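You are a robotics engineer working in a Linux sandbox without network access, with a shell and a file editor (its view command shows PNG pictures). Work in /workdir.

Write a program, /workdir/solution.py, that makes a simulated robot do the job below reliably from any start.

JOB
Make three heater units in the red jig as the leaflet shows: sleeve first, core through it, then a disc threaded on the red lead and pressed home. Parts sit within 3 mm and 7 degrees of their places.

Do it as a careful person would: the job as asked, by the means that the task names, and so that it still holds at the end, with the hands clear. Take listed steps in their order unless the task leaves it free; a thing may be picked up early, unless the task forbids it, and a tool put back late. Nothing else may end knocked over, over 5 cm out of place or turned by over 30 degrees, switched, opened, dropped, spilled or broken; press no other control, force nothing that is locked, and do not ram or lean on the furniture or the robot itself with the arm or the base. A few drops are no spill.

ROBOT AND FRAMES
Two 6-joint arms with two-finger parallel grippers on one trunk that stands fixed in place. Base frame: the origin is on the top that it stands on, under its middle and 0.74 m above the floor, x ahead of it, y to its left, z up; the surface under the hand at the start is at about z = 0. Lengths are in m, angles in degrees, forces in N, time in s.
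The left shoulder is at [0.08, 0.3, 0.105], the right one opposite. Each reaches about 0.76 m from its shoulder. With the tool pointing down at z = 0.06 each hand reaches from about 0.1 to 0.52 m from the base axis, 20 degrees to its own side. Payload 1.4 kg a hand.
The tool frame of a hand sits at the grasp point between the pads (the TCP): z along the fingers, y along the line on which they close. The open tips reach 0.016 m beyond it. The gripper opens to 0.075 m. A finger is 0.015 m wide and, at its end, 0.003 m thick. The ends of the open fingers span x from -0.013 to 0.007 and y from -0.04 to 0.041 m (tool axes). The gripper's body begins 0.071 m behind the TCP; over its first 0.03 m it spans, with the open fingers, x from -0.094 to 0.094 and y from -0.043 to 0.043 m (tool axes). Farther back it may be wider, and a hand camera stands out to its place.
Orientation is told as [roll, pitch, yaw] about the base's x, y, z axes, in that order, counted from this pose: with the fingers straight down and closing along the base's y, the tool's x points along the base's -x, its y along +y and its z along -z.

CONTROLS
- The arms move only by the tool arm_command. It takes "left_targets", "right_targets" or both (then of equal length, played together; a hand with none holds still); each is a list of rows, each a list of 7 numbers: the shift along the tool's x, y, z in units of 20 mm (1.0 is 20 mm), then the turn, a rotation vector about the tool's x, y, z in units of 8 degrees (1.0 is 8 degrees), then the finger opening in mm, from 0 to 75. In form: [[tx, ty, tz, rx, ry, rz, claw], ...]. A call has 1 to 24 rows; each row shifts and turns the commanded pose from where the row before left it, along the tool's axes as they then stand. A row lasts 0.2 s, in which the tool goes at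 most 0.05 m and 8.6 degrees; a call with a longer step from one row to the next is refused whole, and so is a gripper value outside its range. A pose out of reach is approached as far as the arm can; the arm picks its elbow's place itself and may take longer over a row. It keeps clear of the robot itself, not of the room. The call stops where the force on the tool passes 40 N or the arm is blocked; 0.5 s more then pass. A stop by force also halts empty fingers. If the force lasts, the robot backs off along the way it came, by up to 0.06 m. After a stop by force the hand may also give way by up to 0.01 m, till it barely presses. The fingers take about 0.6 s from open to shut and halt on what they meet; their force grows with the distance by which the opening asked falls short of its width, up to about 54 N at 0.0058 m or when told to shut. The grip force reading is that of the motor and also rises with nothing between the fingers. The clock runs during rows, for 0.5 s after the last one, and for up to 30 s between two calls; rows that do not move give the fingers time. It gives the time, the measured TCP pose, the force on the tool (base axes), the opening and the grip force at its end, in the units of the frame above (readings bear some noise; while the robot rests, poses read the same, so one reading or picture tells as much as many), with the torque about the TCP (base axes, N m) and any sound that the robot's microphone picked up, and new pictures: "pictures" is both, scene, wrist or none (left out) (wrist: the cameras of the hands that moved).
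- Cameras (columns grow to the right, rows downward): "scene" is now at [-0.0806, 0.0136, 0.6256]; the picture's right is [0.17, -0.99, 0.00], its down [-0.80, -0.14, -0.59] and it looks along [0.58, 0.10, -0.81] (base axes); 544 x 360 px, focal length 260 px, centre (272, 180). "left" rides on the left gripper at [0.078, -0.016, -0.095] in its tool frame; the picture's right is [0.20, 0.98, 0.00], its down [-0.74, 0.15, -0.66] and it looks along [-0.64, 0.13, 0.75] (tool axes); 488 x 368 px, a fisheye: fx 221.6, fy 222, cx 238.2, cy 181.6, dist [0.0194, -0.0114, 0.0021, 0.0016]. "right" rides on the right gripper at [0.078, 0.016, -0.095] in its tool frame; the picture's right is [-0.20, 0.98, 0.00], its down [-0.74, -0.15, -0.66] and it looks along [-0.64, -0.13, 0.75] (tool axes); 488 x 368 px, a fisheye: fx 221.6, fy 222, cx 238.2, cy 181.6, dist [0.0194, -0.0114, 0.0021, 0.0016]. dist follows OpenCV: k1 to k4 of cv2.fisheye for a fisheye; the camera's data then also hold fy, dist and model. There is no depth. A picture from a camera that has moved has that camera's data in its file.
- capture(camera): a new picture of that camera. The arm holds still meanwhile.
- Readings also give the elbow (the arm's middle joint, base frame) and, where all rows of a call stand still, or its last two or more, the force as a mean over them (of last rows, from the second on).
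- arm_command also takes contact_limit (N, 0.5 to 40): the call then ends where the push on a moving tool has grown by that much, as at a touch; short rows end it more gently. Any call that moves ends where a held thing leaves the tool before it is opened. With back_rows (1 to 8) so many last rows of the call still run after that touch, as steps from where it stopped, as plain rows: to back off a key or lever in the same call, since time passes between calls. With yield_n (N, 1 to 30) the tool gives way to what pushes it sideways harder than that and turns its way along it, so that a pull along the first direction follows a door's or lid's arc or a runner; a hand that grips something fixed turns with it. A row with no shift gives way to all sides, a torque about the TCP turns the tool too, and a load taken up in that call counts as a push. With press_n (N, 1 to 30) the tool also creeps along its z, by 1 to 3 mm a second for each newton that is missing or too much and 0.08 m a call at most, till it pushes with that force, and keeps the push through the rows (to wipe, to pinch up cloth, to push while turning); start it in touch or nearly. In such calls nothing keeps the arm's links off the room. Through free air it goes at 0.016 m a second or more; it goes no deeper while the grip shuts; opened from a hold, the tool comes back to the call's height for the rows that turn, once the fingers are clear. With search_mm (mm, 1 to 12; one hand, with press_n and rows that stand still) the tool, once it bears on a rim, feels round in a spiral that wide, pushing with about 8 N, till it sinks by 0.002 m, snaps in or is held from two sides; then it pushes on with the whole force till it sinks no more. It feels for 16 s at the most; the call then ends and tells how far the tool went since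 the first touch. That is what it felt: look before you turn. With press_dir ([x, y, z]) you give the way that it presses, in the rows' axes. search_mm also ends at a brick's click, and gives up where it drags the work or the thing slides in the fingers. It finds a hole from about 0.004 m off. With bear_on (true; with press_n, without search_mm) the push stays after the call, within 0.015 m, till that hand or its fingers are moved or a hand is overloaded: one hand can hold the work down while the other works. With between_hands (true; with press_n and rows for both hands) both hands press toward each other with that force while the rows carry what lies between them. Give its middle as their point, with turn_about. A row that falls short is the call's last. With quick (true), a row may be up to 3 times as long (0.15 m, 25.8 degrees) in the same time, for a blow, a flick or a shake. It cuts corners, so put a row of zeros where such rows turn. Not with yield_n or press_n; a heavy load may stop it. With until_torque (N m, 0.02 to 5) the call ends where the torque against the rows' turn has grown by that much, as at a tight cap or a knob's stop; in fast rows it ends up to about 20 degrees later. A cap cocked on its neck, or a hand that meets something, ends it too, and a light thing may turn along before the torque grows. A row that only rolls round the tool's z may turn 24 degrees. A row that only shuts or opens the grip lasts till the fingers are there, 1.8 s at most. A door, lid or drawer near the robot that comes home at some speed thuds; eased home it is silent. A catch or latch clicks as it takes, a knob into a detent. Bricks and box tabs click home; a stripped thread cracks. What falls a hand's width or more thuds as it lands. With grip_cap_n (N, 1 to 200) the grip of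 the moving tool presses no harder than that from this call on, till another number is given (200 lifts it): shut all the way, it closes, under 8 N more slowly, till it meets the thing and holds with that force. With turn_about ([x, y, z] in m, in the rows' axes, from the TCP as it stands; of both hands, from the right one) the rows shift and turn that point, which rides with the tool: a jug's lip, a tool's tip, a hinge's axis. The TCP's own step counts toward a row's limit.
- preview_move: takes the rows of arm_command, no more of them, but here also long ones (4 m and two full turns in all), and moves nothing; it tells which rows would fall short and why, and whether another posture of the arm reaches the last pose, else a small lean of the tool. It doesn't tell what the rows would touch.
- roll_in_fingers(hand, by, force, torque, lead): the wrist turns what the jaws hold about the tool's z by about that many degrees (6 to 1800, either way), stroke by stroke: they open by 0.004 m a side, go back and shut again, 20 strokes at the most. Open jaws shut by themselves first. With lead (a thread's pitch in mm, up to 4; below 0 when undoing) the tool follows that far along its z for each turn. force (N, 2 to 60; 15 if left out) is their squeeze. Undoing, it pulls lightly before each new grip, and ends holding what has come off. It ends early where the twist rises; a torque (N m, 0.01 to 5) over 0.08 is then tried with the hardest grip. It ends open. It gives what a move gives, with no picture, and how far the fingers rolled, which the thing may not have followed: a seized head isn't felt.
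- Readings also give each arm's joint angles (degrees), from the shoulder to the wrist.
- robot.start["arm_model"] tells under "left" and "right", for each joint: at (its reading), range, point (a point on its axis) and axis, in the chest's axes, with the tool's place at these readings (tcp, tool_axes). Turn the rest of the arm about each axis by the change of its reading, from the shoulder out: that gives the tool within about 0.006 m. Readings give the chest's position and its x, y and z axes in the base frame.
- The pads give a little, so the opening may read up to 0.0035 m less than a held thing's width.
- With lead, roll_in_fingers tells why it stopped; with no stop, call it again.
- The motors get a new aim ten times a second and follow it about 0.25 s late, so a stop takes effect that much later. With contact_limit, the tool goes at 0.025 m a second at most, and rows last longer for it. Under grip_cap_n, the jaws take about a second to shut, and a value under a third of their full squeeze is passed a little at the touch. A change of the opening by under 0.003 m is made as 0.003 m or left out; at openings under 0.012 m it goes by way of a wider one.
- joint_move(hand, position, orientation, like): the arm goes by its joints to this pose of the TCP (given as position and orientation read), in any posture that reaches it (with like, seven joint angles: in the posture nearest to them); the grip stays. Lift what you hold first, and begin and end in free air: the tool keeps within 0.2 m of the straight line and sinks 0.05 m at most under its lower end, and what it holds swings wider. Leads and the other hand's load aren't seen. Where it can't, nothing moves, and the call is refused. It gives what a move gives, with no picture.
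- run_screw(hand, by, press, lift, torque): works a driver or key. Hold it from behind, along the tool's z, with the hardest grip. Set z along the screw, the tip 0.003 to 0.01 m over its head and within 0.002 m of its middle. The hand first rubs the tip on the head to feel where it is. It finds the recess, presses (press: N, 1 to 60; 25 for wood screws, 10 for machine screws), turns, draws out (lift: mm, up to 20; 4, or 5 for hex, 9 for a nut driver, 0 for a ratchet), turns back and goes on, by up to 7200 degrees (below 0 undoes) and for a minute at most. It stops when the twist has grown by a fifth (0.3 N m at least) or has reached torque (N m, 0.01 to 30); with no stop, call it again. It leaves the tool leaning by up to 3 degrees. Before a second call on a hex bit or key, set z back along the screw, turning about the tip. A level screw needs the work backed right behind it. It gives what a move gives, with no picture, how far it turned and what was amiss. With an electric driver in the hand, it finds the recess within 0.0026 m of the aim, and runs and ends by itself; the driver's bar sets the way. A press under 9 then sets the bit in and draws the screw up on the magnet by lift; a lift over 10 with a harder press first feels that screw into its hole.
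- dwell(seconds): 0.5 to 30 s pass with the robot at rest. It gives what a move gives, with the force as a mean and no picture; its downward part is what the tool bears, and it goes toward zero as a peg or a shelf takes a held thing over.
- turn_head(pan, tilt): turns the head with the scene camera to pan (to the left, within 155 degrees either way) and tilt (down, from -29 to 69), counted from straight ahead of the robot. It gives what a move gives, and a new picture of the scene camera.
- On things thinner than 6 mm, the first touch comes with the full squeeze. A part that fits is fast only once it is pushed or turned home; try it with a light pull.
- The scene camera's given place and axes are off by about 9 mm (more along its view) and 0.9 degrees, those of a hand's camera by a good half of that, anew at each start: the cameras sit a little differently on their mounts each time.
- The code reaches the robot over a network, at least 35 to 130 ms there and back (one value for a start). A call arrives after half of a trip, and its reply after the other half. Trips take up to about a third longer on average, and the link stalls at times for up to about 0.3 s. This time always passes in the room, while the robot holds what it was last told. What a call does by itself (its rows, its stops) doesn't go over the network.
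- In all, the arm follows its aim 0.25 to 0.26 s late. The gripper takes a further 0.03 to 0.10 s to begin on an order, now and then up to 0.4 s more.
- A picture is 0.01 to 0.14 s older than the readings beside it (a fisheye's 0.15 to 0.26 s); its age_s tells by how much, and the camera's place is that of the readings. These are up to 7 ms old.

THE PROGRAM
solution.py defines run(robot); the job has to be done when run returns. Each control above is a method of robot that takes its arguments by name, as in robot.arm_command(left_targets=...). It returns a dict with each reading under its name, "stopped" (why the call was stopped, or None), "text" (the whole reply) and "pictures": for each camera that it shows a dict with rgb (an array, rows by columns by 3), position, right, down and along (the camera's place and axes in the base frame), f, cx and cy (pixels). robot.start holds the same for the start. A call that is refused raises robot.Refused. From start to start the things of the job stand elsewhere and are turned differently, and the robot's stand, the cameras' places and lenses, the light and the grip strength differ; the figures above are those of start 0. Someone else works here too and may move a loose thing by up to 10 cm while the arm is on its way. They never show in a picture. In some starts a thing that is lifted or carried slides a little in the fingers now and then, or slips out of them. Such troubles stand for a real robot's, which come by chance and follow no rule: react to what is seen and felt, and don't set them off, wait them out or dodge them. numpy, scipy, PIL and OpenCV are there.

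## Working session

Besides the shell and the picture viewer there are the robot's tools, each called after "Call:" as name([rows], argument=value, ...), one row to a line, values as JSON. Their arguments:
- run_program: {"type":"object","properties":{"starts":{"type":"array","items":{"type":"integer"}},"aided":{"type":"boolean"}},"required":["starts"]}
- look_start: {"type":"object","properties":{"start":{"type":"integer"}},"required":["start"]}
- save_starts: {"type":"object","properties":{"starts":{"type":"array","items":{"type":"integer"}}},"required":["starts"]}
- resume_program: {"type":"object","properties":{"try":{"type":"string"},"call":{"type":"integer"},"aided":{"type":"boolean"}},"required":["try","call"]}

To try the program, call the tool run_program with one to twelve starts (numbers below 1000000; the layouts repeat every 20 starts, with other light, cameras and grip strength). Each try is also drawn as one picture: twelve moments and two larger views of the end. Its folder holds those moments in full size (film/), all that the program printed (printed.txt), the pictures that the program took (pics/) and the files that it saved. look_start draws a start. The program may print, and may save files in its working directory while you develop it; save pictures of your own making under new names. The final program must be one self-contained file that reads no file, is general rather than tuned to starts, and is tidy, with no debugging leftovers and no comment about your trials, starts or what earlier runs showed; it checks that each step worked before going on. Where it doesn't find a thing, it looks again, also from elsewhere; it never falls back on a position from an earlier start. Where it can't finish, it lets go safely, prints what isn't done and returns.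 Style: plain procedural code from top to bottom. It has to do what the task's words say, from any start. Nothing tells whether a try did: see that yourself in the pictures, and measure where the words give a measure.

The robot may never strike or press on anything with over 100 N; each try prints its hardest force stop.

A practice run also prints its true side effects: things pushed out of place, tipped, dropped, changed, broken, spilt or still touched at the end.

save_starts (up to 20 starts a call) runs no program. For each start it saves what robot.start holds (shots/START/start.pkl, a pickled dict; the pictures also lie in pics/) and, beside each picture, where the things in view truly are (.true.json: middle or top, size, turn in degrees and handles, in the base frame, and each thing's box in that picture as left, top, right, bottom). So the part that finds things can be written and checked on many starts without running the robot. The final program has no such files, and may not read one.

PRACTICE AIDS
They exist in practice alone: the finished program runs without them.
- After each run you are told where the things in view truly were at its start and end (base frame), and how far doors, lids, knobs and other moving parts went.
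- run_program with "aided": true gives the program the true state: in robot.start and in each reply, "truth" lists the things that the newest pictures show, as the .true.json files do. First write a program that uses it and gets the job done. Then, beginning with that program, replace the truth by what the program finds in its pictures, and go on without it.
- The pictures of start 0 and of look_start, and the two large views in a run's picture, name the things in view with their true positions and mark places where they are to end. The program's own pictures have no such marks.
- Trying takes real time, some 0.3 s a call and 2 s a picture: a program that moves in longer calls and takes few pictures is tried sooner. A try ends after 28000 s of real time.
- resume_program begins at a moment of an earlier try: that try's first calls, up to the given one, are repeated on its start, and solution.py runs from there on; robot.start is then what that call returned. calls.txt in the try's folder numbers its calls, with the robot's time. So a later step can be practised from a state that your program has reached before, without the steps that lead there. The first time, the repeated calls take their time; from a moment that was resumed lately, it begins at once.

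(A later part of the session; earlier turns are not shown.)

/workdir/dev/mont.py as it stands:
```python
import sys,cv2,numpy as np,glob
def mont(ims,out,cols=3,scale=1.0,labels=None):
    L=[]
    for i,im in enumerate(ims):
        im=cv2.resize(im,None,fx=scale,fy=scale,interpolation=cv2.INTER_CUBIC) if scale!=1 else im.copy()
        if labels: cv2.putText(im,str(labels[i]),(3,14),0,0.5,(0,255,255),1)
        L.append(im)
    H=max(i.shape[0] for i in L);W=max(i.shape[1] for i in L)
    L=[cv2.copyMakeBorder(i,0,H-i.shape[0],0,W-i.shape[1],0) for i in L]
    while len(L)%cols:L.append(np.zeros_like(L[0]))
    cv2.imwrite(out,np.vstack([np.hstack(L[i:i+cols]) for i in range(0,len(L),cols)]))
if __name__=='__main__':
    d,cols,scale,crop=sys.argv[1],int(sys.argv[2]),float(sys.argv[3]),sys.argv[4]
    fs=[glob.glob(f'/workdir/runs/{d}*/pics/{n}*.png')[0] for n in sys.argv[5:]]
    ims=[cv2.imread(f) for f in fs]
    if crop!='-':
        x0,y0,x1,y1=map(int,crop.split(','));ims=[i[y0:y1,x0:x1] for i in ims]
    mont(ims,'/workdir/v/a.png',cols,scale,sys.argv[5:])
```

```bash
cd /workdir/dev; cat src/c_vision.py src/d_things.py
```

```text
# ---------------------------------------------------------------- pictures

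def to_pixels(view, points):
    """Pixels of points given in the camera's frame."""
    centre = np.array([view["cx"], view["cy"]])
    if "dist" not in view:
        return points[..., :2] / np.maximum(points[..., 2:], MM) * view["f"] + centre
    radius = np.hypot(points[..., 0], points[..., 1]) + 1e-12
    angle = np.arctan2(radius, points[..., 2])
    bent = angle * np.polyval([*view["dist"][::-1], 1.0], angle ** 2)
    return points[..., :2] * (bent / radius)[..., None] * [view["f"], view["fy"]] + centre


def pixels_of(view, pose, points):
    """Pixels of points of a thing that stands at pose."""
    return to_pixels(view, apply(inverse(view["eye"]) @ pose, points))


def sample(image, pixels, how=cv2.INTER_LINEAR):
    pixels = np.atleast_2d(pixels).astype(np.float32)
    values = cv2.remap(image, pixels[..., 0], pixels[..., 1], how)
    return values.reshape(pixels.shape[:-1] + image.shape[2:])


def hide(view, pose, points, margin=2):
    """Takes the convex hull of these points out of the view's usable pixels."""
    points = np.asarray(points)
    between = points[:, None, None] + np.linspace(0, 1, 5)[:, None] * (points[:, None] - points[:, None, None])
    hull = cv2.convexHull(np.round(pixels_of(view, pose, between.reshape(-1, 3))).astype(np.int32))
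    cv2.fillConvexPoly(view["clear"], hull, 0)
    cv2.polylines(view["clear"], [hull], True, 0, 2 * margin)


def finger_corners(side, opening):
    return (FINGER + [0, opening / 2, 0]) * [1, side, 1]


def make_view(picture):
    view = dict(picture, image=picture["rgb"].astype(np.float32), slopes={})
    axes = Rotation.from_matrix(np.c_[picture["right"], picture["down"], picture["along"]]).as_matrix()
    view["eye"] = frame(axes, picture["position"])
    view["clear"] = np.zeros(picture["rgb"].shape[:2], np.uint8)
    view["clear"][3:-3, 3:-3] = 1
    if "dist" in view:
        rows, columns = np.indices(view["clear"].shape)
        view["clear"][(np.hypot(columns - view["cx"], rows - view["cy"]) > 236) | (rows > 300)] = 0
    return view


def take_picture(camera):
    return make_view(LINK["robot"].capture(camera=camera)["pictures"][camera])


def look(hand):
    """A picture of the hand's camera, with its true mount and with the fingers masked."""
    view = take_picture(hand)
    view["tool"] = tool_pose(hand)
    view["eye"] = view["tool"] @ HANDS[hand]["mount"]
    for side in (-1, 1):
        corners = finger_corners(side, LINK["reply"][hand + "_opening"])
        hide(view, view["tool"], corners[[0, 1, 2, 4, 6]])
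        hide(view, view["tool"], corners[2:])
    return view


# ---------------------------------------------------------------- matching outlines to edges
# An outline has one row per point: its place, its direction (anticlockwise round the thing as the
# camera sees it) and the mix of red, green and blue that falls on leaving the thing. A mix of
# zeros stands for any change of colour.

BLOOM = 0.3
REDDER = np.array([0.7, -0.7, 0.0])
BRIGHTER = np.array([0.5, 0.5, 0.5])
PALER = np.array([0.0, 0.7, 0.7])
ANY_CHANGE = np.zeros(3)


def line(a, b, count, mix):
    a, b = np.asarray(a, float), np.asarray(b, float)
    places = a + ((np.arange(count) + 0.5) / count)[:, None] * (b - a)
    return np.c_[places, np.tile(unit(b - a), (count, 1)), np.tile(mix, (count, 1))]


def arc(radius, height, first, last, count, mix):
    angles = np.radians(np.linspace(first, last, count))
    c, s, zero = np.cos(angles), np.sin(angles), np.zeros(count)
    return np.c_[radius * c, radius * s, zero + height, -s, c, zero, np.tile(mix, (count, 1))]


def flanks(eye, radius, low, high, count, mix):
    """The two sides of an upright cylinder."""
    side = radius * np.cross(UP, unit(eye * [1, 1, 0]))
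    return np.vstack([line(side + low * UP, side + high * UP, count, mix),
                      line(high * UP - side, low * UP - side, count, mix)])


def outline_pixels(view, pose, outline):
    """Where an outline shows, its outward normals there, and which of its points can be seen."""
    pixels = pixels_of(view, pose, outline[:, :3])
    along = unit(pixels_of(view, pose, outline[:, :3] + 0.1 * MM * outline[:, 3:6]) - pixels)
    return pixels, along[:, ::-1] * [-1, 1], sample(view["clear"], pixels, cv2.INTER_NEAREST) > 0


def fall(slopes, mix):
    return np.where(mix.any(-1), -(slopes * mix).sum(-1), 0.8 * np.linalg.norm(slopes, axis=-1))


def nearest_edges(view, pixels, normals, mix, reach):
    """Offset along each normal to the best edge within reach, in pixels, and that edge's strength."""
    steps = np.arange(-reach - 2, reach + 2.01, 0.5)
    across = pixels[:, None] + steps[:, None] * normals[:, None]
    along = normals[:, None, ::-1] * [1, -1]
    colours = sum(sample(view["image"], across + k * along, cv2.INTER_CUBIC) for k in (-1, 0, 1)) / 3
    strength = fall(2 * ndimage.gaussian_filter1d(colours, 1.4, axis=1, order=1), mix[:, None])[:, 3:-3]
    steps = steps[4:-4]
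    before, here, after = strength[:, :-2], strength[:, 1:-1], strength[:, 2:]
    peaks = np.where((here >= before) & (here > after), here, 0.0)
    best = np.arange(len(pixels)), np.argmax(peaks * np.exp(-0.5 * (steps / reach) ** 2), axis=1)
    bend = np.minimum((before - 2 * here + after)[best], -1e-6)
    return steps[best[1]] + np.clip(0.25 * (before - after)[best] / bend, -0.25, 0.25), peaks[best]


def rough_scores(view, poses, outline, blur, faint):
    """How well the outline lies on edges of the blurred picture, for many poses at once."""
    if blur not in view["slopes"]:
        soft = cv2.GaussianBlur(view["image"], (0, 0), blur)
        view["slopes"][blur] = [cv2.Sobel(soft, cv2.CV_32F, *d) * blur / 8 * view["clear"][..., None]
                                for d in ((1, 0), (0, 1))]
    _, normals, _ = outline_pixels(view, poses[0], outline)
    pixels = pixels_of(view, poses, outline[:, :3])
    slopes = sum(sample(image, pixels) * normals[:, k, None] for k, image in enumerate(view["slopes"][blur]))
    strength = fall(slopes, outline[:, 6:])
    return (strength / (np.abs(strength) + 2 * faint)).sum(axis=1)


def refine(views, shape, pose, guess, doubt, faint):
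    """Least-squares fit of the outline to the nearest edges. Returns the pose and a report.

    Bright things look a little too large, so the outline may also swell by part of a pixel.
    """
    swell, doubt = BLOOM, np.r_[doubt, 0.2]
    for reach in (4, 3, 2, 2):
        found = []
        for view in views:
            outline = shape(view, apply(inverse(pose), view["eye"][:3, 3]))
            pixels, normals, seen = outline_pixels(view, pose, outline)
            offsets, strength = nearest_edges(view, pixels + swell * normals, normals, outline[:, 6:], reach)
            edges = pixels + (swell + offsets)[:, None] * normals
            found.append((view, outline[:, :3], edges, normals, seen, strength))
        seen, strength = (np.concatenate([f[k] for f in found]) for k in (4, 5))
        usable = seen * np.clip(strength / faint - 0.5, 0, 1)
        for _ in range(3):
            poses = pose @ nudge(np.vstack([np.zeros(6), 1e-6 * np.eye(6)]))
            misses = np.hstack([((pixels_of(f[0], poses, f[1]) - f[2]) * f[3]).sum(-1) for f in found]) + swell
            slopes = np.vstack([(misses[1:] - misses[0]) / 1e-6, np.ones(len(seen))])
            agree = usable / (1 + (misses[0] / (0.3 * reach)) ** 2)
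            weights = agree / 0.5 ** 2
            off = np.r_[step_of(inverse(guess) @ pose), swell - BLOOM]
            certainty = (slopes * weights) @ slopes.T + np.diag(doubt ** -2.0)
            step = -np.linalg.solve(certainty, (slopes * weights) @ misses[0] + off / doubt ** 2)
            pose, swell = pose @ nudge(step[:6]), swell + step[6]
    return pose, {"share": agree.sum() / max(seen.sum(), 1), "seen": seen.mean(), "swell": swell,
                  "score": agree.sum() - 0.5 * (seen - agree).sum() - 0.5 * ((off / doubt) ** 2).sum()}


def fit(views, shape, guess, doubt, faint=4.0, blurs=()):
    """Finds the pose of a shape near guess. With blurs, it first tries many poses within the doubt."""
    starts = [guess]
    if blurs:
        random = np.random.default_rng(0)
        outlines = [shape(view, apply(inverse(guess), view["eye"][:3, 3])) for view in views]
        best, width = np.zeros((1, 6)), 1.1 * doubt
        for blur in blurs:
            steps = np.vstack([best, best[random.integers(len(best), size=1500)]
                               + width * random.standard_normal((1500, 6))])
            poses = guess @ nudge(steps)
            scores = sum(rough_scores(v, poses, o, blur, faint) for v, o in zip(views, outlines))
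            best = steps[np.argsort(0.2 * ((steps / doubt) ** 2).sum(axis=1) - scores)[:20]]
            width = 0.45 * width
        starts += list(guess @ nudge(best[[0, 1, 3, 7]]))
    return max((refine(views, shape, start, guess, doubt, faint) for start in starts), key=lambda f: f[1]["score"])


# ---------------------------------------------------------------- the cameras' mounts

def fingers_outline(view, eye):
    parts = []
    for side in (-1, 1):
        tip, taper, kink, knuckle, heel, root = finger_corners(side, view["opening"])[:6]
        edges = [(taper, kink, 8), (kink, knuckle, 14)]
        if side * (heel[1] - eye[1]) > 4 * MM:
            edges.append((root, heel, 14))
        for a, b, count in edges:
            a, b = a + 0.12 * (b - a), b + 0.12 * (a - b)
            parts.append(line(*((b, a) if side < 0 else (a, b))[::-1], count, -BRIGHTER))
        ahead = unit(tip - (kink + 0.7 * heel + 0.3 * root) / 2)
        across = unit(np.cross(ahead, tip - eye))
        parts.append(line(tip - 1e-5 * across, tip + 1e-5 * across, 3, -BRIGHTER))
    return np.vstack(parts)


def find_mount(hand):
    """Finds where the hand's camera really sits, from the outline of its fingers against the wall."""
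    side = np.sign(HANDS[hand]["base"][1])
    for yaw, lean in ((10, 58), (35, 66), (-10, 70)):
        travel(hand, frame(hand_axes(side * yaw, lean), HANDS[hand]["base"] + [0.23, side * 0.15, 0.19]))
        views = []
        for opening in (0.075, 0.026):
            opening = set_fingers(hand, opening)
            views.append(dict(take_picture(hand), eye=HANDS[hand]["mount"], opening=opening))
        fingers, report = fit(views, fingers_outline, np.eye(4), spread(5, 0.3), blurs=(6, 4, 2, 1.5))
        if report["share"] > 0.75:
            HANDS[hand]["mount"] = inverse(fingers) @ HANDS[hand]["mount"]
            return True
    return False


# ---------------------------------------------------------------- jig, holders and tray

def colour_maps(view):
    """How much each pixel looks like the jig, a holder, the tray, the table or a white part (0 to 1)."""
    if "maps" not in view:
        r, g, b = cv2.GaussianBlur(view["image"], (0, 0), 0.8).transpose(2, 0, 1)
        total = r + g + b + 30
        red = np.clip(10 * (r - np.maximum(g, b)) / total - 0.3, 0, 1)
        blue = np.clip(12 * (b - g) / total - 0.7, 0, 1)
        greenish = (g - r) / total
        mat = (greenish > 0.04) & (blue == 0) & (view["clear"] > 0)
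        usual, level = (np.median(greenish[mat]), np.median(g[mat])) if mat.any() else (0.1, 80.0)
        table = np.clip(2.5 * greenish / usual - 0.6, 0, 1) * (1 - blue)
        plain = (1 - table) * (1 - red) * (1 - blue)
        bright = np.clip(2 * np.minimum(r, g) / level - 2.4, 0, 1)
        view["maps"] = {"jig": red, "tray": blue, "table": table, "white": bright * (1 - red),
                        "sleeve holder": plain * (1 - bright), "core holder": plain * (1 - bright)}
    return view["maps"]


def plan_view(view, values, height, centre, span, cell):
    """A map of the picture's values on a level plane: the map and its cells' places."""
    steps = np.arange(-span, span + cell / 2, cell)
    places = np.stack(np.meshgrid(centre[0] + steps, centre[1] + steps, [height], indexing="ij"), -1)[:, :, 0]
    pixels = pixels_of(view, np.eye(4), places.reshape(-1, 3)).reshape(len(steps), -1, 2)
    return sample((values * view["clear"]).astype(np.float32), pixels), places


def spot_block(view, name, centre, span, avoid=()):
    """The level rectangle near centre that looks most like the block: its pose and a score up to 1."""
    length, width, _, top = BLOCKS[name]
    maps, cell, rim = colour_maps(view), 0.004, 0.018
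    span += 0.14
    own, places = plan_view(view, maps[name], top - 2 * MM, centre, span, cell)
    table, _ = plan_view(view, maps["table"], top - 2 * MM, centre, span, cell)
    white, _ = plan_view(view, maps["white"], top - 2 * MM, centre, span, cell)
    allowed = np.abs(places[..., :2] - centre[:2]).max(-1) < span - 0.14
    for other in avoid:
        allowed &= np.linalg.norm(places[..., :2] - other[:2], axis=-1) > 0.055
    size = int((np.hypot(length, width) / 2 + rim) / cell) + 1
    grid = np.moveaxis(np.mgrid[-size:size + 1, -size:size + 1, 0:1][..., 0], 0, -1) * cell
    best = None, -np.inf
    for yaw in range(-180, 0, 3):
        outside = (np.abs(grid @ about_z(yaw))[..., :2] - [length / 2, width / 2]).max(-1)
        inner = np.clip(0.5 - outside / cell, 0, 1).astype(np.float32)
        ring = (1 - inner) * (outside < rim)
        scores = (cv2.filter2D(own - table - 0.3 * white, -1, inner / inner.sum())
                  + cv2.filter2D(table - own, -1, ring / ring.sum())) / 2
        at = np.unravel_index(np.argmax(np.where(allowed, scores, -np.inf)), scores.shape)
        if scores[at] > best[1]:
            best = frame(about_z(yaw), np.r_[places[at][:2], top]), scores[at]
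    return best


def block_shape(name):
    length, width, side, _ = BLOCKS[name]
    fold, bevel = (REDDER, 0.5 * MM) if name == "jig" else (BRIGHTER, 0.0)
    corners = CORNERS * [length / 2, width / 2, 0] - bevel * UP

    def shape(view, eye):
        parts = []
        for a, b in zip(corners, np.roll(corners, -1, axis=0)):
            along = unit(b - a)
            a, b = a + 3 * MM * along, b - 3 * MM * along
            count = int(np.linalg.norm(b - a) / (3.5 * MM))
            facing = unit(eye - (a + b) / 2) @ np.cross(along, UP)
            if facing < 0.06 or facing > 0.15:
                parts.append(line(a, b, count, fold if facing > 0.06 else REDDER))
            if facing > 0.25:
                parts.append(line(a - side * UP, b - side * UP, count // 2, REDDER))
        return np.vstack(parts)
    return shape


def sight_block(hand, view, name, close=False):
    """Updates the block's place from this picture, and the hand's tilt, as the block stands level."""
    shape, guess, faint = block_shape(name), PLACES[name], 3.0 if name == "jig" else 1.5
    if close:
        pose, report = fit([view], shape, guess, spread(2.0, (0.5, 0.5, 1.0)), faint, (2, 1.5))
    else:
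        starts = [guess, spot_block(view, name, guess[:3, 3], 0.03)[0]]
        pose, report = max((fit([view], shape, start, spread((8, 8, 7), (2, 2, 3)), faint, (6, 4, 2, 1.5))
                            for start in starts), key=lambda found: found[1]["score"])
    if report["share"] < 0.35 or report["seen"] < 0.3:
        return False
    if pose[:3, 0] @ guess[:3, 0] < 0:
        pose = pose @ frame(about_z(180))
    level, tcp = turn_onto(pose[:3, 2], UP), view["tool"][:3, 3]
    swing = arm_turn(hand, tcp)
    HANDS[hand]["tilt"] = swing.T @ level @ swing @ HANDS[hand]["tilt"]
    level = frame(level, tcp - level @ tcp)
    view["tool"], view["eye"], PLACES[name] = level @ view["tool"], level @ view["eye"], level @ pose
    view["over"] = name
    return True
```

```bash
cd /workdir/dev; cat src/e_parts.py; cat debug.py x_slip.py; cat sm.sh sm2.sh lr.sh
```

```text
# ---------------------------------------------------------------- the parts' outlines
# A part's frame lies at its lower end, with z along its axis.

def tube(eye, radius, low, high, count, mix, ends):
    """Silhouette of an upright cylinder seen from above, with its lower and upper ends or without."""
    facing = bearing(eye)
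    parts = [flanks(eye, radius, low + 0.5 * MM, high - 0.5 * MM, count, mix)]
    count = int(5 + 1500 * radius)
    if "lower" in ends:
        parts.append(arc(radius, low, facing - 65, facing + 65, count, mix))
    if "upper" in ends:
        parts.append(arc(radius, high, facing + 105, facing + 255, count, mix))
    return np.vstack(parts)


def sleeve_shape(sunk):
    def shape(view, eye):
        facing = bearing(eye)
        if view.get("over") == "jig":
            return np.vstack([tube(eye, SLEEVE_RADIUS, sunk, SLEEVE_LENGTH, 10, -REDDER, []),
                              arc(2.5 * MM, SLEEVE_LENGTH - 0.3 * MM, facing + 135, facing + 225, 9, -REDDER)])
        return np.vstack([tube(eye, SLEEVE_RADIUS, sunk, SLEEVE_LENGTH, 8, PALER, ["upper"]),
                          arc(SLEEVE_RADIUS, SLEEVE_LENGTH, facing - 60, facing + 60, 7, PALER)])
    return shape


def collar_outline(eye):
    corners = CORNERS * COLLAR_WIDTH / 2
    low, high = PIN_LENGTH * UP, (PIN_LENGTH + COLLAR_HEIGHT) * UP
    ahead = np.roll(corners, -1, axis=0)
    facing = (unit(eye - low - corners) * unit(corners + ahead)).sum(axis=1)
    parts = []
    for k, (a, b) in enumerate(zip(corners, ahead)):
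        inset = 0.1 * (b - a)
        if not 0 < facing[k] < 0.25:
            parts.append(line(a + inset + high, b - inset + high, 6, PALER))
        if facing[k] > 0:
            parts.append(line(a + inset + low, b - inset + low, 6, ANY_CHANGE))
        if (facing[k] > 0) != (facing[k - 3] > 0):
            parts.append(line(*((b + low, b + high) if facing[k] > 0 else (b + high, b + low)), 5, ANY_CHANGE))
    return np.vstack(parts)


def core_shape(sunk):
    def shape(view, eye):
        parts = [collar_outline(eye),
                 tube(eye, LEAD_RADIUS, PIN_LENGTH + COLLAR_HEIGHT + 6 * MM, LEAD_END, 12, REDDER, []),
                 arc(0.3 * MM, LEAD_END, bearing(eye) + 150, bearing(eye) + 210, 4, REDDER)]
        if sunk < PIN_LENGTH - 10 * MM:
            parts.append(tube(eye, PIN_RADIUS, max(sunk, 4 * MM), PIN_LENGTH - 5 * MM, 10, ANY_CHANGE, []))
        return np.vstack(parts)
    return shape


def disc_shape(sunk):
    def shape(view, eye):
        facing = bearing(eye)
        return np.vstack([tube(eye, DISC_RADIUS, sunk, DISC_HEIGHT, 3, ANY_CHANGE, ["lower", "upper"]),
                          arc(DISC_RADIUS, DISC_HEIGHT, facing - 65, facing + 65, 16, BRIGHTER)])
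    return shape


def end_shape(kind):
    """The lower end of a sleeve or core against the red jig. Blur makes it look a little short."""
    sizes = {"sleeve": (3.0, 1.5, 14.0, 2.5, 0.3), "core": (1.65, 4.0, 22.0, 0.5, 1.4)}
    radius, low, high, blunt, short = MM * np.array(sizes[kind])

    def shape(view, eye):
        return np.vstack([flanks(eye, radius, low, high, 8, -REDDER),
                          arc(blunt, short, bearing(eye) - 45, bearing(eye) + 45, 8, -REDDER)])
    return shape


def see_lean(view, kind, part, likely):
    """The angle by which a held part leans about its lower end, from the edges that show between the fingers."""
    eye = apply(inverse(part), view["eye"][:3, 3])
    if kind == "sleeve":
        outline = arc(SLEEVE_RADIUS, SLEEVE_LENGTH, bearing(eye) + 140, bearing(eye) + 220, 8, -PALER)
    else:
        near, across = np.array([np.sign(eye[0]) * COLLAR_WIDTH / 2, 0, 0]), np.array([0, 3 * MM, 0])
        edges = PIN_LENGTH * UP + near, (PIN_LENGTH + COLLAR_HEIGHT) * UP - near
        outline = np.vstack([line(edge - across, edge + across, 7, ANY_CHANGE) for edge in edges])
    angles = np.r_[0.0, np.arange(-30, 30.1, 0.5)]
    unmasked = dict(view, clear=np.ones_like(view["clear"]), slopes={})
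    scores = rough_scores(unmasked, part @ frame(about_y(angles)), outline, 0.8, 4.0)
    return angles[np.argmax(scores - 0.02 * (angles - likely) ** 2)]


def see_part(view, kind, guess, doubt, sunk=0.0, pivot=0.0):
    """Fits a part that stands this deep in its hole and may tip about a point this high on it."""
    shape = {"sleeve": sleeve_shape, "core": core_shape, "disc": disc_shape}[kind](sunk)
    raised = lambda view, eye: shape(view, eye + pivot * UP) - np.r_[pivot * UP, np.zeros(6)]
    blurs = (4, 2, 1.5, 1) if doubt[:3].max() > 2 * MM else (2, 1.5, 1)
    pose, report = fit([view], raised, guess @ frame(None, pivot * UP), doubt, blurs=blurs)
    return pose @ frame(None, -pivot * UP), report


def spot_discs(view, centre, span, height):
    """Discs that lie near centre, with their lower faces at about this height."""
    white, places = plan_view(view, colour_maps(view)["white"], height + DISC_HEIGHT, centre, span, 2 * MM)
    radius = np.hypot(*np.mgrid[-12:13, -12:13]) * 2 * MM
    inner, ring = radius < DISC_RADIUS - 2 * MM, (radius > DISC_RADIUS + 5 * MM) & (radius < 0.024)
    scores = cv2.filter2D(white, -1, inner / inner.sum() - ring / ring.sum())
    discs = []
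    for place in places[(scores == ndimage.maximum_filter(scores, 13)) & (scores > 0.4)]:
        if any(np.linalg.norm((place - disc[:3, 3])[:2]) < 0.018 for disc in discs):
            continue
        pose, report = see_part(view, "disc", frame(None, place - DISC_HEIGHT * UP), spread((4, 4, 2.5), 1))
        if report["share"] > 0.65 and report["seen"] > 0.6:
            discs.append(pose)
    return discs


# ---------------------------------------------------------------- parts that have fallen

# Spots along a loose part that differ from their surroundings: the spot's distance in mm from the part's
# middle, how far lengthwise and to both sides the surroundings lie, and whether it is paler (0) or redder (1).
MARKS = {
    "sleeve": [(at, 0, 5.5, 0) for at in range(-13, 14, 5)] + [(-13, -6, 1.5, 0), (13, 6, 1.5, 0)] * 2,
    "core": ([(at, 0, 4.5, 0) for at in range(-43, -10, 8)] + [(at, 0, 3, 1) for at in range(12, 31, 6)]
             + [(-2.5, 0, 7.5, 0), (2.5, 0, 7.5, 0), (-2.5, -5, 3.5, 0), (2.5, 5, 3.5, 0)]),
}


def outside(name, points):
    """How far these points lie beyond the block's edge, seen from above."""
    return (np.abs(apply(inverse(PLACES[name]), points))[..., :2] - np.array(BLOCKS[name][:2]) / 2).max(-1)


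def floor_on(name):
    return FLOOR if name == "tray" else BLOCKS[name][3]


def ground(points):
    """The height of what a loose part at these points would rest on."""
    return np.max([(outside(name, points) < 0) * floor_on(name) for name in BLOCKS], axis=0)


def is_lying(pose):
    return abs(pose[2, 2]) < 0.5


def loose_pose(kind, feet, yaw=None):
    """Poses of a part that rests with its middle over these points: lying toward the bearing yaw, or standing."""
    if yaw is None:
        return frame(about_z(0 * feet[..., 0]), feet)
    turn = about_z(yaw + 0 * feet[..., 0]) @ about_y(90.0)
    return frame(turn, feet + KINDS[kind]["width"] / 2 * UP - KINDS[kind]["middle"] * turn[..., 2])


def middle_of(kind, pose):
    return pose[..., :3, 3] + KINDS[kind]["middle"] * pose[..., :3, 2]


def foot_of(kind, pose):
    """The point under the middle of a loose part, on what it rests on."""
    return middle_of(kind, pose) - KINDS[kind]["width"] / 2 * UP if is_lying(pose) else pose[:3, 3]


def loose_scores(view, kind, poses):
    """How much the picture looks like a loose sleeve or core at each of these poses (up to 1)."""
    if "tints" not in view:
        soft = cv2.GaussianBlur(view["image"], (0, 0), 0.7)
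        pale = soft.min(-1) * (1 - colour_maps(view)["tray"])
        view["tints"] = np.dstack([pale, soft[..., 0] - soft[..., 1], view["clear"]]).astype(np.float32)
    at, lengthwise, sideways, redder = np.array(MARKS[kind]).T[..., None]
    poses = (inverse(view["eye"]) @ poses)[:, None]
    middles, axes = middle_of(kind, poses), poses[..., :3, 2]
    side = unit(np.cross(axes, middles))
    spots, beyond = middles + MM * at * axes, MM * lengthwise * unit(np.cross(middles, side))
    own, left, right = (sample(view["tints"], to_pixels(view, points)) for points in (
        spots, spots + beyond + MM * sideways * side, spots + beyond - MM * sideways * side))
    contrast = (own - np.maximum(left, right)) * own[..., 2:]
    contrast = np.where(redder[:, 0], contrast[..., 1], contrast[..., 0])
    return (contrast / (np.abs(contrast) + 10)).mean(axis=1)


def points_round(centre, span):
    cell = np.clip(span / 30, 0.5 * MM, 1.5 * MM)
    return centre + np.mgrid[-span:span:cell, -span:span:cell, 0:1].reshape(3, -1).T


def spot_loose(view, kind, feet, yaws):
    """The sleeves or cores that rest on any of these points at any of these yaws, best first, each with a score."""
    pale = view["rgb"].min(-1)
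    odd = (pale.astype(np.float32) - cv2.medianBlur(pale, 41)) * view["clear"]
    pixels = pixels_of(view, np.eye(4), middle_of(kind, loose_pose(kind, feet, yaws[0])))
    feet = feet[ndimage.map_coordinates(odd, pixels.T[::-1], order=1) > 6][:30000]
    scores = np.array([loose_scores(view, kind, loose_pose(kind, feet, yaw)) for yaw in yaws if len(feet)])
    found = []
    while scores.size and scores.max() > 0.4:
        turn, at = np.unravel_index(scores.argmax(), scores.shape)
        found.append((loose_pose(kind, feet[at], yaws[turn]), scores.max()))
        scores[:, np.linalg.norm((feet - feet[at])[:, :2], axis=1) < 0.02] = 0
    return found


def refind(view, kind, part, doubt):
    """A loose part's pose in a new picture, or None. doubt tells in mm how far off the old pose may be."""
    foot, span = foot_of(kind, part), 2 * doubt[0] * MM
    if kind != "disc":
        yaws = bearing(part[:3, 2]) + np.arange(-15, 15.1, 1.5) if is_lying(part) else [None]
        return next((pose for pose, _ in spot_loose(view, kind, points_round(foot, span + 3 * MM), yaws)), None)
    if span > 0.01:
        discs = [disc for disc in spot_discs(view, foot, 2 * span, foot[2]) if apart(disc, part) < span]
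        return min(discs, key=lambda disc: apart(disc, part), default=None)
    pose, report = see_part(view, kind, frame(None, foot), spread(doubt, 0.6))
    return pose if report["share"] > 0.5 else None


# ================================================================ DEBUG
import os, pickle, time, traceback, sys
np.set_printoptions(precision=2, suppress=True, linewidth=250)
_D = dict(depth=0, calls=0, fits=[], pics={}, out=None, t=0.0, pic=None)
def _f(x):
    if isinstance(x, np.ndarray) and x.shape == (4, 4):
        z = x[:3, 2]
        return '<%.1f %.1f %.1f|y%.1f z%.1f,%.1f>' % (*x[:3, 3] * 1e3, bearing(x[:3, 0]), *np.degrees(np.arcsin(np.clip(z[:2], -1, 1))))
    if isinstance(x, dict):
        if 'rgb' in x: return 'pic%s' % x.get('n')
        return '{' + ' '.join('%s:%s' % (k, _f(v)) for k, v in x.items() if k != 'doubt') + '}'
    if isinstance(x, (list, tuple)): return '[' + ' '.join(map(_f, x[:8])) + ']'
    if isinstance(x, (float, np.floating)): return '%.4g' % x
    if callable(x): return x.__qualname__.split('.')[0]
    return str(x)
def say(*a):
    _D['out'].write('%3d %5.1f %s%s\n' % (_D['calls'], _D['t'], '  ' * _D['depth'], ' '.join(map(_f, a)))); _D['out'].flush()
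class _Robot:
    def __init__(s, r): s.r = r; s.start = r.start; s.Refused = r.Refused
    def __getattr__(s, n):
        def call(**k):
            r = getattr(s.r, n)(**k)
            if n != 'preview_move': _D['calls'] += 1; _D['t'] = r.get('time', _D['t'])
            elif 'every row' not in r['text']: say('PREVIEW', r['text'][:140])
            if n == 'capture': r['pictures'][k['camera']]['n'] = _D['calls']; c = _D.setdefault('caps', {}); c[_D['calls']] = len(c)
            if n not in ('capture', 'preview_move'):
                extra = [l for l in r['text'].split('\n') if not l.startswith(('left_', 'right_', 'left joints allow', 'right joints allow', 'time', 'chest', 'head', 'truth'))]
                extra = ' '.join(extra).strip()
                if extra or r.get('stopped'): say('!!', n, r.get('stopped'), extra[:400])
                if VERBOSE:
                    h = 'left' if 'left_targets' in k else 'right'
                    say('.', h, len(k.get(h + '_targets', [])), 'lag', (np.array(r[h + '_position']) - HANDS[h]['aim'][:3, 3]) * 1e3, r[h + '_force'], r[h + '_opening'], r[h + '_grip_force'])
            if 'truth' in r: _D.setdefault('truth', {})[_D['calls']] = r['truth']
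            return r
        return call
def _trace(name):
    f = globals()[name]
    def g(*a, **k):
        say('>', name, *a); _D['depth'] += 1
        try: r = f(*a, **k)
        finally: _D['depth'] -= 1
        if r is not None: say('<', name, r)
        return r
    globals()[name] = g
_fit = fit
def fit(views, shape, guess, doubt, *a, **k):
    pose, rep = _fit(views, shape, guess, doubt, *a, **k)
    v = views[0]
    o = shape(v, apply(inverse(pose), v['eye'][:3, 3])); px, n, seen = outline_pixels(v, pose, o)
    _D.setdefault('poses', []).append((v.get('n'), _D.get('kind'), guess, pose, rep['share']))
    _D['fits'].append((v.get('n'), _f(shape), px.astype(np.float32), seen, rep['share']))
    st = step_of(inverse(guess) @ pose)
    say('fit', v, _D.pop('kind', None) or shape, 'step', st[:3] * 1e3, np.degrees(st[3:]), 'sh %.2f seen %.2f sw %.2f sc %.0f' % (rep['share'], rep['seen'], rep['swell'], rep['score']))
    return pose, rep
_see = see_part
def see_part(view, kind, *a, **k):
    _D['kind'] = kind
    return _see(view, kind, *a, **k)
_sight = sight_block
def sight_block(hand, view, name, *a, **k):
    r = _sight(hand, view, name, *a, **k)
    _D['pics'][view['n']].update(eye=view['eye'], tool=view['tool'], places=dict(PLACES), over=view.get('over'))
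    return r
_look = look
def look(hand):
    v = _look(hand)
    _D['pics'][v['n']] = dict({k: x for k, x in v.items() if k not in ('image', 'slopes', 'rgb', 'clear')}, hand=hand, opening=LINK['reply'][hand + '_opening'], places=dict(PLACES))
    return v
VERBOSE = True
_held = see_held_disc
def see_held_disc(view, held):
    r = _held(view, held); d = inverse(held) @ r
    say('HOLD disc', 'd', d[:3, 3] * 1e3, np.degrees(step_of(d)[3:]), TRUE('disc', view))
    return r
def TRUE(kind, view=None):
    n = max(_D['pics']); tool = _D['pics'][n]['tool']; ts = [t for t in _D.get('truth', {}).get(n, []) if t['name'].endswith(kind)]
    if not ts: return ''
    t = min(ts, key=lambda t: np.linalg.norm(np.array(t['centre']) - tool[:3, 3]))
    return 'true %s z%d tilt %d' % (np.round(np.array(t['centre'][:2]) * 1e3), round(t['foot_top_z'][0] * 1e3), t['tilt'])
_chk = feel_held
def feel_held(kind, grip, held, mouth):
    r = _chk(kind, grip, held, mouth); d = inverse(held) @ r
    say('HOLD', kind, 'd', d[:3, 3] * 1e3, np.degrees(step_of(d)[3:]), 'mouth', mouth * 1e3, TRUE(kind))
    return r
_ins = insert
def insert(kind, grip, held, mouth, offset):
    r = _ins(kind, grip, held, mouth, offset)
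    say('INSERT', kind, 'offset', offset * 1e3, 'above seat %.1f' % ((r - KINDS[kind]['seat']) * 1e3), 'set', grip['set'], 'miss', (apply(tool_pose(grip['hand']), held[:3, 3]) - apply(PLACES['jig'], mouth))[:2] * 1e3, 'F', force_on(grip['hand']), TRUE(kind))
    return r
_spot = spot_block
def spot_block(view, name, *a, **k):
    r = _spot(view, name, *a, **k)
    if 'dist' not in view or a[1] > 0.1: say('spot', name, r)
    return r
for _n in 'find_mount survey take_stock choose_grip pick set_in press_home is_seated find_stray lay_down press_loose_disc'.split():
    if _n in globals(): _trace(_n)
_strays = spot_strays
def spot_strays(hand, kind, place, turn):
    r = _strays(hand, kind, place, turn)
    say('STRAYS', hand, kind, place * 1e3, turn, *['%s%s%.2f' % (np.round(foot_of(kind, p) * 1e3).astype(int), 'y%d ' % bearing(p[:3, 2]) if is_lying(p) else 'up ', s) for p, s in sorted(r, key=lambda m: -m[1])[:4]])
    return r
_refind = refind
def refind(view, kind, part, doubt):
    r = _refind(view, kind, part, doubt)
    if kind != 'disc': say('REFIND', view, kind, doubt[0], 'None' if r is None else '%s yaw %.1f score %.2f' % ((foot_of(kind, r) - foot_of(kind, part)) * 1e3, bearing(r[:3, 2]), loose_scores(view, kind, r[None])[0]))
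    return r
_run = run
def run(robot):
    _D['out'] = open('log.txt', 'w'); t = time.process_time()
    try: _run(_Robot(robot))
    except Exception:
        say(traceback.format_exc()); print(traceback.format_exc()[-1200:])
    finally:
        say('END', PLACES, [np.degrees(Rotation.from_matrix(h['tilt']).as_rotvec()) for h in HANDS.values()])
        print('calls', _D['calls'], 'time', _D['t'], 'cpu %.0f' % (time.process_time() - t))
        pickle.dump({k: _D.get(k) for k in ('fits', 'pics', 'truth', 'caps', 'poses')}, open('dbg.pkl', 'wb'))
# test harness: lets parts go in mid-carry
_plan = {"sleeve": 1, "core": 1, "disc": 1}
_set_in = set_in
def set_in(kind, grip, held):
    rng = np.random.default_rng(int(abs(LINK["robot"].start["left_force"][0] * 1e3 + LINK["robot"].start["right_position"][0] * 1e5)) + len(kind) + _plan[kind] * 7 + SEED)
    hand = grip["hand"]
    if _plan[kind] and UNITS.count(list(KINDS).index(kind)) <= rng.integers(1, 4):
        _plan[kind] -= 1
        goal = over(grip, held, apply(inverse(PLACES["jig"]), socket("jig", grip["hole"], 0.0)[:3, 3]), (0.032 + KINDS[kind]["seat"] + KINDS[kind]["depth"]) * UP)
        aim = HANDS[hand]["aim"]
        rows = rows_between(aim, route(hand, aim, within_reach(hand, as_command(hand, goal))), 0.0, 0.03)
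        n = int(rng.integers(4, len(rows)))
        for r in rows[n:]: r[6] = 40.0
        rows = rows[:n + 3]
        for j in range(0, len(rows), 24):
            LINK["reply"] = LINK["robot"].arm_command(**{hand + "_targets": rows[j:j + 24]}, pictures="none")
        for r in rows:
            aim = aim @ frame(turn_by(np.radians(np.array(r[3:6]) * 8)), np.array(r[:3]) * 0.02)
        HANDS[hand]["aim"] = aim
        set_fingers(hand, 0.04); set_fingers(hand, 0.0)
        LINK["last seen"] = reading(hand)[:3, 3]; LINK["heard"] = ""
        say("DROP", kind, reading(hand))
        return False
    return _set_in(kind, grip, held)
SEED = 0
#!/bin/bash
# sm.sh RUN... : short summary
for r in "$@"; do echo == $r; grep -E "HOLD|INSERT|!!|PREVIEW|DROP|STRAYS|REFIND|(<|>) (lay_down|find_stray|press_loose_disc)|Error|< (pick|set_in|is_seated|press_home|choose_grip|survey) (False|None)" /workdir/runs/$r/log.txt | grep -v "None *stops so far" | grep -v "None *heard: snap" | sed 's/source:.*//; s/  */ /g; s/offset \[0. 0. 0.\] //; s/\(\.[0-9]\)[0-9]/\1/g' | cut -c1-${W:-135} | head -${N:-40}; done
#!/bin/bash
# sm2.sh RUN a b : events between these calls
awk -v a=$2 -v b=$3 '$1>=a && $1<=b' /workdir/runs/$1/log.txt | grep -E "HOLD|INSERT|!!|PREVIEW|DROP|STRAYS|REFIND|> (lay_down|press_loose)|Error|< (pick|set_in|is_seated|press_home|survey|press_loose_disc) (False|None)|< choose_grip" | grep -v "None *stops so far" | sed 's/source:<[^>]*>//; s/^ *\([0-9]*\) *[0-9.]* */\1 /; s/  */ /g; s/offset \[0. 0. 0.\] //; s/\(\.[0-9]\)[0-9]* /\1 /g; s/choose_grip/grip/; s/\[ /[/g; s/> lay_down.*/LAY/' | cut -c1-${W:-120} | head -${N:-45}
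#!/bin/bash
# lr.sh RUN a b [width] : log lines of these calls
awk -v a=$2 -v b=$3 '$1>=a && $1<=b' /workdir/runs/$1/log.txt | grep -v "None *stops so far" | sed 's/source:.*//; s/  */ /g; s/block_shape step/B/' | cut -c1-${4:-130}
```

```bash
cd /workdir/dev; N=40 W=170 ./sm2.sh 020_start1 1333 1560
```

```text
1333 DROP disc <326.9 158.3 169.1|y171.5 z20.3,-5.3>
1333 < set_in False
1336 > press_loose_disc {cost:0.6 hand:left pick:[-9.9 20] hole:2 set:[-1.3 20]}
1338 < press_loose_disc False
1341 < grip {cost:0.5 hand:left pick:[-20 20] hole:2 set:[-1.1 20]}
1373 HOLD disc d [0.6 0.1 -0.04] [-0.6 -1.6 -0. ] true [323. 20.] z120 tilt 180
1400 INSERT disc above seat -0.5 set [-1.1 20] miss [-1.3 -0.72] F [-0.2 -0.4 10.7] true [329. 25.] z56 tilt 179
1411 !! arm_command stopped in row 1 (left hand): the force on the tool passed its limit at 40 N (the readings are from after the stop); the commanded pose is now the mea
1411 < press_home False
1413 HOLD disc d [0.1 -0.0 0.22] [1.0 2.9 0. ] true [331. 27.] z105 tilt 176
1455 INSERT disc above seat -1.3 set [-1.1 20] miss [-0.4 -2.11] F [-1. -0.7 8.5] true [329. 27.] z56 tilt 178
1466 !! arm_command stopped in row 1 (left hand): the force on the tool passed its limit at 41 N (the readings are from after the stop); the commanded pose is now the mea
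1466 < press_home False
1468 HOLD disc d [-0.0 0.0 0.78] [-0.0 3.1 -0. ] true [329. 26.] z113 tilt 176
1496 INSERT disc offset [-2. 0.0 0. ] above seat 31.2 set [-1.1 20] miss [0.3 -2.17] F [0.4 0.2 5.5] true [327. 26.] z88 tilt 179
1498 HOLD disc d [0.4 0.0 -0.37] [0.2 -0.9 0. ] true [327. 26.] z114 tilt 178
1528 INSERT disc offset [2. -0.0 0. ] above seat -1.6 set [-1.1 20] miss [1.0 -1.51] F [-2.4 -0.5 8.5] true [329. 26.] z56 tilt 177
1539 !! arm_command stopped in row 1 (left hand): the force on the tool passed its limit at 41 N (the readings are from after the stop); the commanded pose is now the mea
1539 < press_home False
1541 HOLD disc d [0.1 0.0 0.16] [0.2 2.3 -0. ] true [330. 26.] z112 tilt 176
```

```bash
cd /workdir/dev; cat show.py crop.py | head -60; grep -c "" ../runs/020_start*/log.txt; for s in 0 1 2 3 9 25; do grep -n DROP ../runs/020_start$s/log.txt | cut -c1-90; done
```

```text
"""show.py RUN cols scale half|0 n... : pictures with fit overlays; half>0 crops round the last part fitted"""
import sys,glob,pickle,cv2,numpy as np
from mont import mont
run,cols,scale,half=sys.argv[1],int(sys.argv[2]),float(sys.argv[3]),int(sys.argv[4])
d=sorted(glob.glob(f'/workdir/runs/{run}')+glob.glob(f'/workdir/runs/{run}_*'))[0];D=pickle.load(open(d+'/dbg.pkl','rb'))
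files=sorted(glob.glob(d+'/pics/*.png'),key=lambda f:(int(f.split('/')[-1].split('_')[0]),f))
files=[f for f in files if not f.split('/')[-1].startswith('000_')]
caps=D.get('caps') or {}
ims=[];labs=[]
for a in sys.argv[5:]:
    raw=a.endswith('r');n=int(a.rstrip('r'))
    im=cv2.imread(files[caps[n]]);fits=[f for f in D['fits'] if f[0]==n]
    x0=y0=0
    if half:
        parts=[f for f in fits if 'block' not in f[1]]
        c=(parts[-1][2].max(0)+parts[-1][2].min(0))/2 if parts else (240,150)
        x0=int(np.clip(c[0]-half,0,im.shape[1]-2*half));y0=int(np.clip(c[1]-half,0,im.shape[0]-2*half));im=im[y0:y0+2*half,x0:x0+2*half]
    im=cv2.resize(im,None,fx=scale,fy=scale,interpolation=cv2.INTER_CUBIC)
    for _,name,px,seen,share in ([] if raw else fits):
        for p,s in zip(px,seen):
            q=(p-[x0,y0]+0.5)*scale-0.5
            if np.abs(q).max()<5000: cv2.circle(im,tuple(np.round(q*16).astype(int).tolist()),16 if scale>1.6 else 6,(255,0,255) if not s else (0,255,255) if 'block' in name else (0,255,0),-1,cv2.LINE_AA,4)
    ims.append(im);labs.append(a)
mont(ims,'/workdir/v/a.png',cols,1,labs)
"""crop.py cols scale x0 y0 x1 y1 gamma RUN:n ..."""
import sys
from off import *
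from mont import mont
cols,scale=int(sys.argv[1]),float(sys.argv[2]);x0,y0,x1,y1=map(int,sys.argv[3:7]);g=float(sys.argv[7]);ims=[];Rs={}
for a in sys.argv[8:]:
    r,n=a.split(':');R=Rs.setdefault(r,None) or Run(r);Rs[r]=R
    im=cv2.imread(R.files[R.D['caps'][int(n)]])[y0:y1,x0:x1]
    im=(255*(im/255.)**g).astype(np.uint8)
    ims.append(cv2.resize(im,None,fx=scale,fy=scale,interpolation=cv2.INTER_CUBIC))
mont(ims,'/workdir/v/a.png',cols,1,sys.argv[8:])
../runs/020_start0/log.txt:720
../runs/020_start1/log.txt:9073
../runs/020_start2/log.txt:1560
../runs/020_start25/log.txt:1376
../runs/020_start3/log.txt:1375
../runs/020_start9/log.txt:1410
76: 36  76.6   DROP sleeve <325.7 13.0 170.9|y-163.4 z19.1,8.1>
237:163 210.8   DROP sleeve <320.6 86.6 125.5|y-157.0 z13.6,8.0>
493:356 440.1   DROP core <392.5 -10.2 172.1|y-164.2 z21.5,8.0>
1706:1333 1565.4   DROP disc <326.9 158.3 169.1|y171.5 z20.3,-5.3>
232:158 205.1   DROP sleeve <323.4 -14.1 170.8|y-161.6 z20.6,8.3>
572:417 510.2   DROP core <336.4 15.0 169.5|y177.9 z29.6,0.4>
1472:1068 1470.5   DROP disc <327.0 49.4 169.0|y159.2 z19.2,-6.2>
241:168 229.0   DROP sleeve <160.8 113.3 168.7|y135.1 z12.9,-12.5>
992:694 1057.0   DROP core <172.2 126.6 153.2|y179.7 z23.7,0.4>
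1286:917 1293.2   DROP disc <220.3 150.6 169.3|y166.2 z20.0,-4.7>
80: 40  93.8   DROP sleeve <326.5 124.1 153.0|y172.3 z21.0,-4.9>
376:258 364.8   DROP core <320.0 174.3 138.5|y-177.3 z34.5,-1.0>
352:257 338.2   DROP sleeve <169.4 188.3 170.2|y171.1 z17.4,2.0>
```

```bash
cd /workdir/dev; grep -l "left the tool" ../runs/01[0-8]*/log.txt | while read f; do echo $f; grep -h "left the tool" $f | cut -c1-170 | head -2; done; for s in 2 ; do echo == $s; N=60 W=130 ./sm2.sh 020_start$s 150 1200; done
```

```text
../runs/018_start25/log.txt
235 316.1   !! arm_command stopped in row 17 (left hand): the held thing left the tool; the commanded pose is now the measured one heard: thud stopped in row 17 (left han
== 2
156 !! arm_command None heard: thud
158 DROP sleeve <323.4 -14.1 170.8|y-161.6 z20.6,8.3>
158 < set_in False
168 < is_seated False
172 STRAYS right sleeve [323.4 -14.1 170.8] 30 [321 -57 32]up 0.9 [327 -50 32]y50 0.8 [340 81 0]y70 0.8 [358 109 0]y0 0.57
175 STRAYS right sleeve [323.4 -14.1 170.8] -30 [319 -57 32]up 0.8 [333 -57 32]y0 0.8 [354 -59 0]y175 0.8 [327 94 0]y0 0.74
177 < grip {cost:3.7 hand:left pick:[-70 25] hole:1 set:[-31.1 25]}
180 REFIND pic180 sleeve 15 [3.3 -8.8 0. ] yaw 0.0 score 0.86
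185 REFIND pic185 sleeve 2 [1. -2.5 0. ] yaw 0.0 score 0.87
206 REFIND pic206 sleeve 3 [2.5 -4.5 0. ] yaw 0.0 score 0.65
213 REFIND pic213 sleeve 1.5 [-2. 4. 0.] yaw 0.0 score 0.81
231 HOLD sleeve d [1.8 0.0 -1.13] [0. -0. 0.] mouth [0. -0. 0.] true [337. -10.] z32 tilt 1
256 INSERT sleeve above seat -1.4 set [-31.1 25] miss [0.2 0.06] F [-1. 0.4 7.9] true [327. -20.] z16 tilt 1
262 < grip {cost:2.8 hand:right pick:[-2.7 30] hole:2 set:[1.2 30]}
292 HOLD core d [-1.0 0.0 0.07] [0. 0. -0.] mouth [55.1 0.0 14.02] true [325. -61.] z31 tilt 1
324 INSERT core above seat -0.4 set [1.2 30] miss [0.1 0.36] F [-1.8 -0.5 9.3] true [326. -74.] z4 tilt 1
328 < grip {cost:1.4 hand:right pick:[3.1 25] hole:1 set:[-1.0 25]}
355 HOLD core d [-2.8 -0.0 2.55] [0. -0. -0.] mouth [0.0 -0.0 14. ] true [325. -7.] z31 tilt 1
396 INSERT core above seat -0.3 set [-1.0 25] miss [-0.2 -0.38] F [-2. -0.7 9.2] true [327. -21.] z4 tilt 0
400 < grip {cost:1.6 hand:right pick:[-6.4 25] hole:0 set:[-0.9 25]}
415 !! arm_command None heard: thud
417 DROP core <336.4 15.0 169.5|y177.9 z29.6,0.4>
417 < set_in False
427 < is_seated False
435 STRAYS left core [336.4 15. 169.5] 30 [346 -91 32]y-45 0.6 [346 -27 32]y-27 0.6 [371 -42 0]y-27 0.6 [367 -115 0]y-42 0.64
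438 STRAYS left core [336.4 15. 169.5] -30 [385 33 0]y107 0.8 [395 -4 0]y-75 0.5 [379 55 0]y107 0.4 [346 -97 32]y-64 0.41
438 < grip {cost:33.1 hand:left pick:[257.5 20]}
440 REFIND pic440 core 15 [-4.4 -1.1 0. ] yaw 106.0 score 0.83
443 REFIND pic443 core 2 [-1. -5.5 0. ] yaw 106.0 score 0.79
452 REFIND pic452 core 3 [0.5 -2. 0. ] yaw 104.5 score 0.73
459 REFIND pic459 core 1.5 [0. 0. 0.] yaw 106.0 score 0.71
468 LAY
487 STRAYS right core [234. -117.9 0. ] 30 [229 -105 0]y119 0.8 [346 -51 32]y45 0.7 [239 -125 0]y-62 0.6 [251 -143 0]y-59 0.60
490 STRAYS right core [234. -117.9 0. ] -30 [230 -105 0]y119 0.9 [355 3 32]y35 0.7 [250 -141 0]y-64 0.6 [241 -123 0]y-62 0.61
490 < grip {cost:2.8 hand:right pick:[120 -42] hole:0 set:[0.5 48] way:0}
493 REFIND pic493 core 15 [-4.4 -2.2 0. ] yaw 120.0 score 0.91
496 REFIND pic496 core 2 [0. 1. 0.] yaw 120.0 score 0.91
501 REFIND pic501 core 3 [0. 0.5 0. ] yaw 120.0 score 0.90
505 REFIND pic505 core 1.5 [-0.5 0.5 0. ] yaw 120.0 score 0.89
515 STRAYS right core [230. -105.4 0. ] 30 [228 -105 0]y119 0.8 [348 -51 32]y45 0.7 [343 8 32]y55 0.7 [238 -123 0]y-62 0.64
518 STRAYS right core [230. -105.4 0. ] -30 [231 -106 0]y119 0.8 [357 2 32]y32 0.7 [250 -139 0]y-62 0.6 [222 -88 0]y119 0.53
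518 < grip {cost:7.6 hand:right pick:[120 -42] hole:0 set:[0.5 48] way:0}
521 REFIND pic521 core 15 [-4.4 -2.2 0. ] yaw 120.0 score 0.91
524 REFIND pic524 core 2 [0. 1.5 0. ] yaw 120.0 score 0.90
529 REFIND pic529 core 3 [-0.5 0.5 0. ] yaw 120.0 score 0.89
531 REFIND pic531 core 1.5 [-1. 1.5 0. ] yaw 121.5 score 0.90
546 STRAYS right core [230.5 -106.4 0. ] 30 [230 -106 0]y119 0.8 [348 -50 32]y45 0.7 [344 7 32]y55 0.7 [245 -131 0]y-62 0.62
549 STRAYS right core [230.5 -106.4 0. ] -30 [231 -106 0]y119 0.8 [356 1 32]y32 0.7 [251 -139 0]y-62 0.6 [222 -88 0]y119 0.59
549 < grip {cost:12.7 hand:right pick:[120 -42] hole:0 set:[0.5 48] way:0}
552 REFIND pic552 core 15 [-4.4 -2.2 0. ] yaw 120.0 score 0.90
554 REFIND pic554 core 2 [0. 1. 0.] yaw 120.0 score 0.89
559 REFIND pic559 core 3 [-0.5 1. 0. ] yaw 120.0 score 0.89
562 REFIND pic562 core 1.5 [-1. 0.5 0. ] yaw 121.5 score 0.90
582 HOLD core d [0. 0. 0.] [0. 0. 0.] mouth [-54.9 -0.8 13.86] true [334. 22.] z31 tilt 1
607 INSERT core above seat 26.4 set [0.5 48] miss [11.1 3.03] F [-0.3 -0.4 8.7] true [341. 37.] z31 tilt 6
622 HOLD core d [-2.5 -0.6 -0.24] [-0. -0. -0.] mouth [-54.9 -0.7 13.87] true [336. 21.] z31 tilt 11
647 INSERT core above seat 31.3 set [0.5 48] miss [2.1 -0.15] F [-4.4 -1.1 9.8] true [336. 35.] z36 tilt 13
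664 HOLD core d [-4.8 0.3 0.97] [-0. -0. -0.] mouth [-55.4 -0.8 13.83] true [338. 23.] z30 tilt 17
688 INSERT core offset [-1.3 -0.0 0. ] above seat 32.6 set [0.5 48] miss [2.3 0.59] F [-5. -1.5 9.7] true [340. 36.] z37 tilt 19
704 HOLD core d [-2.8 0.0 0.86] [-0. -7. 0.] mouth [-54.8 -0.4 13.93] true [342. 21.] z30 tilt 21
```

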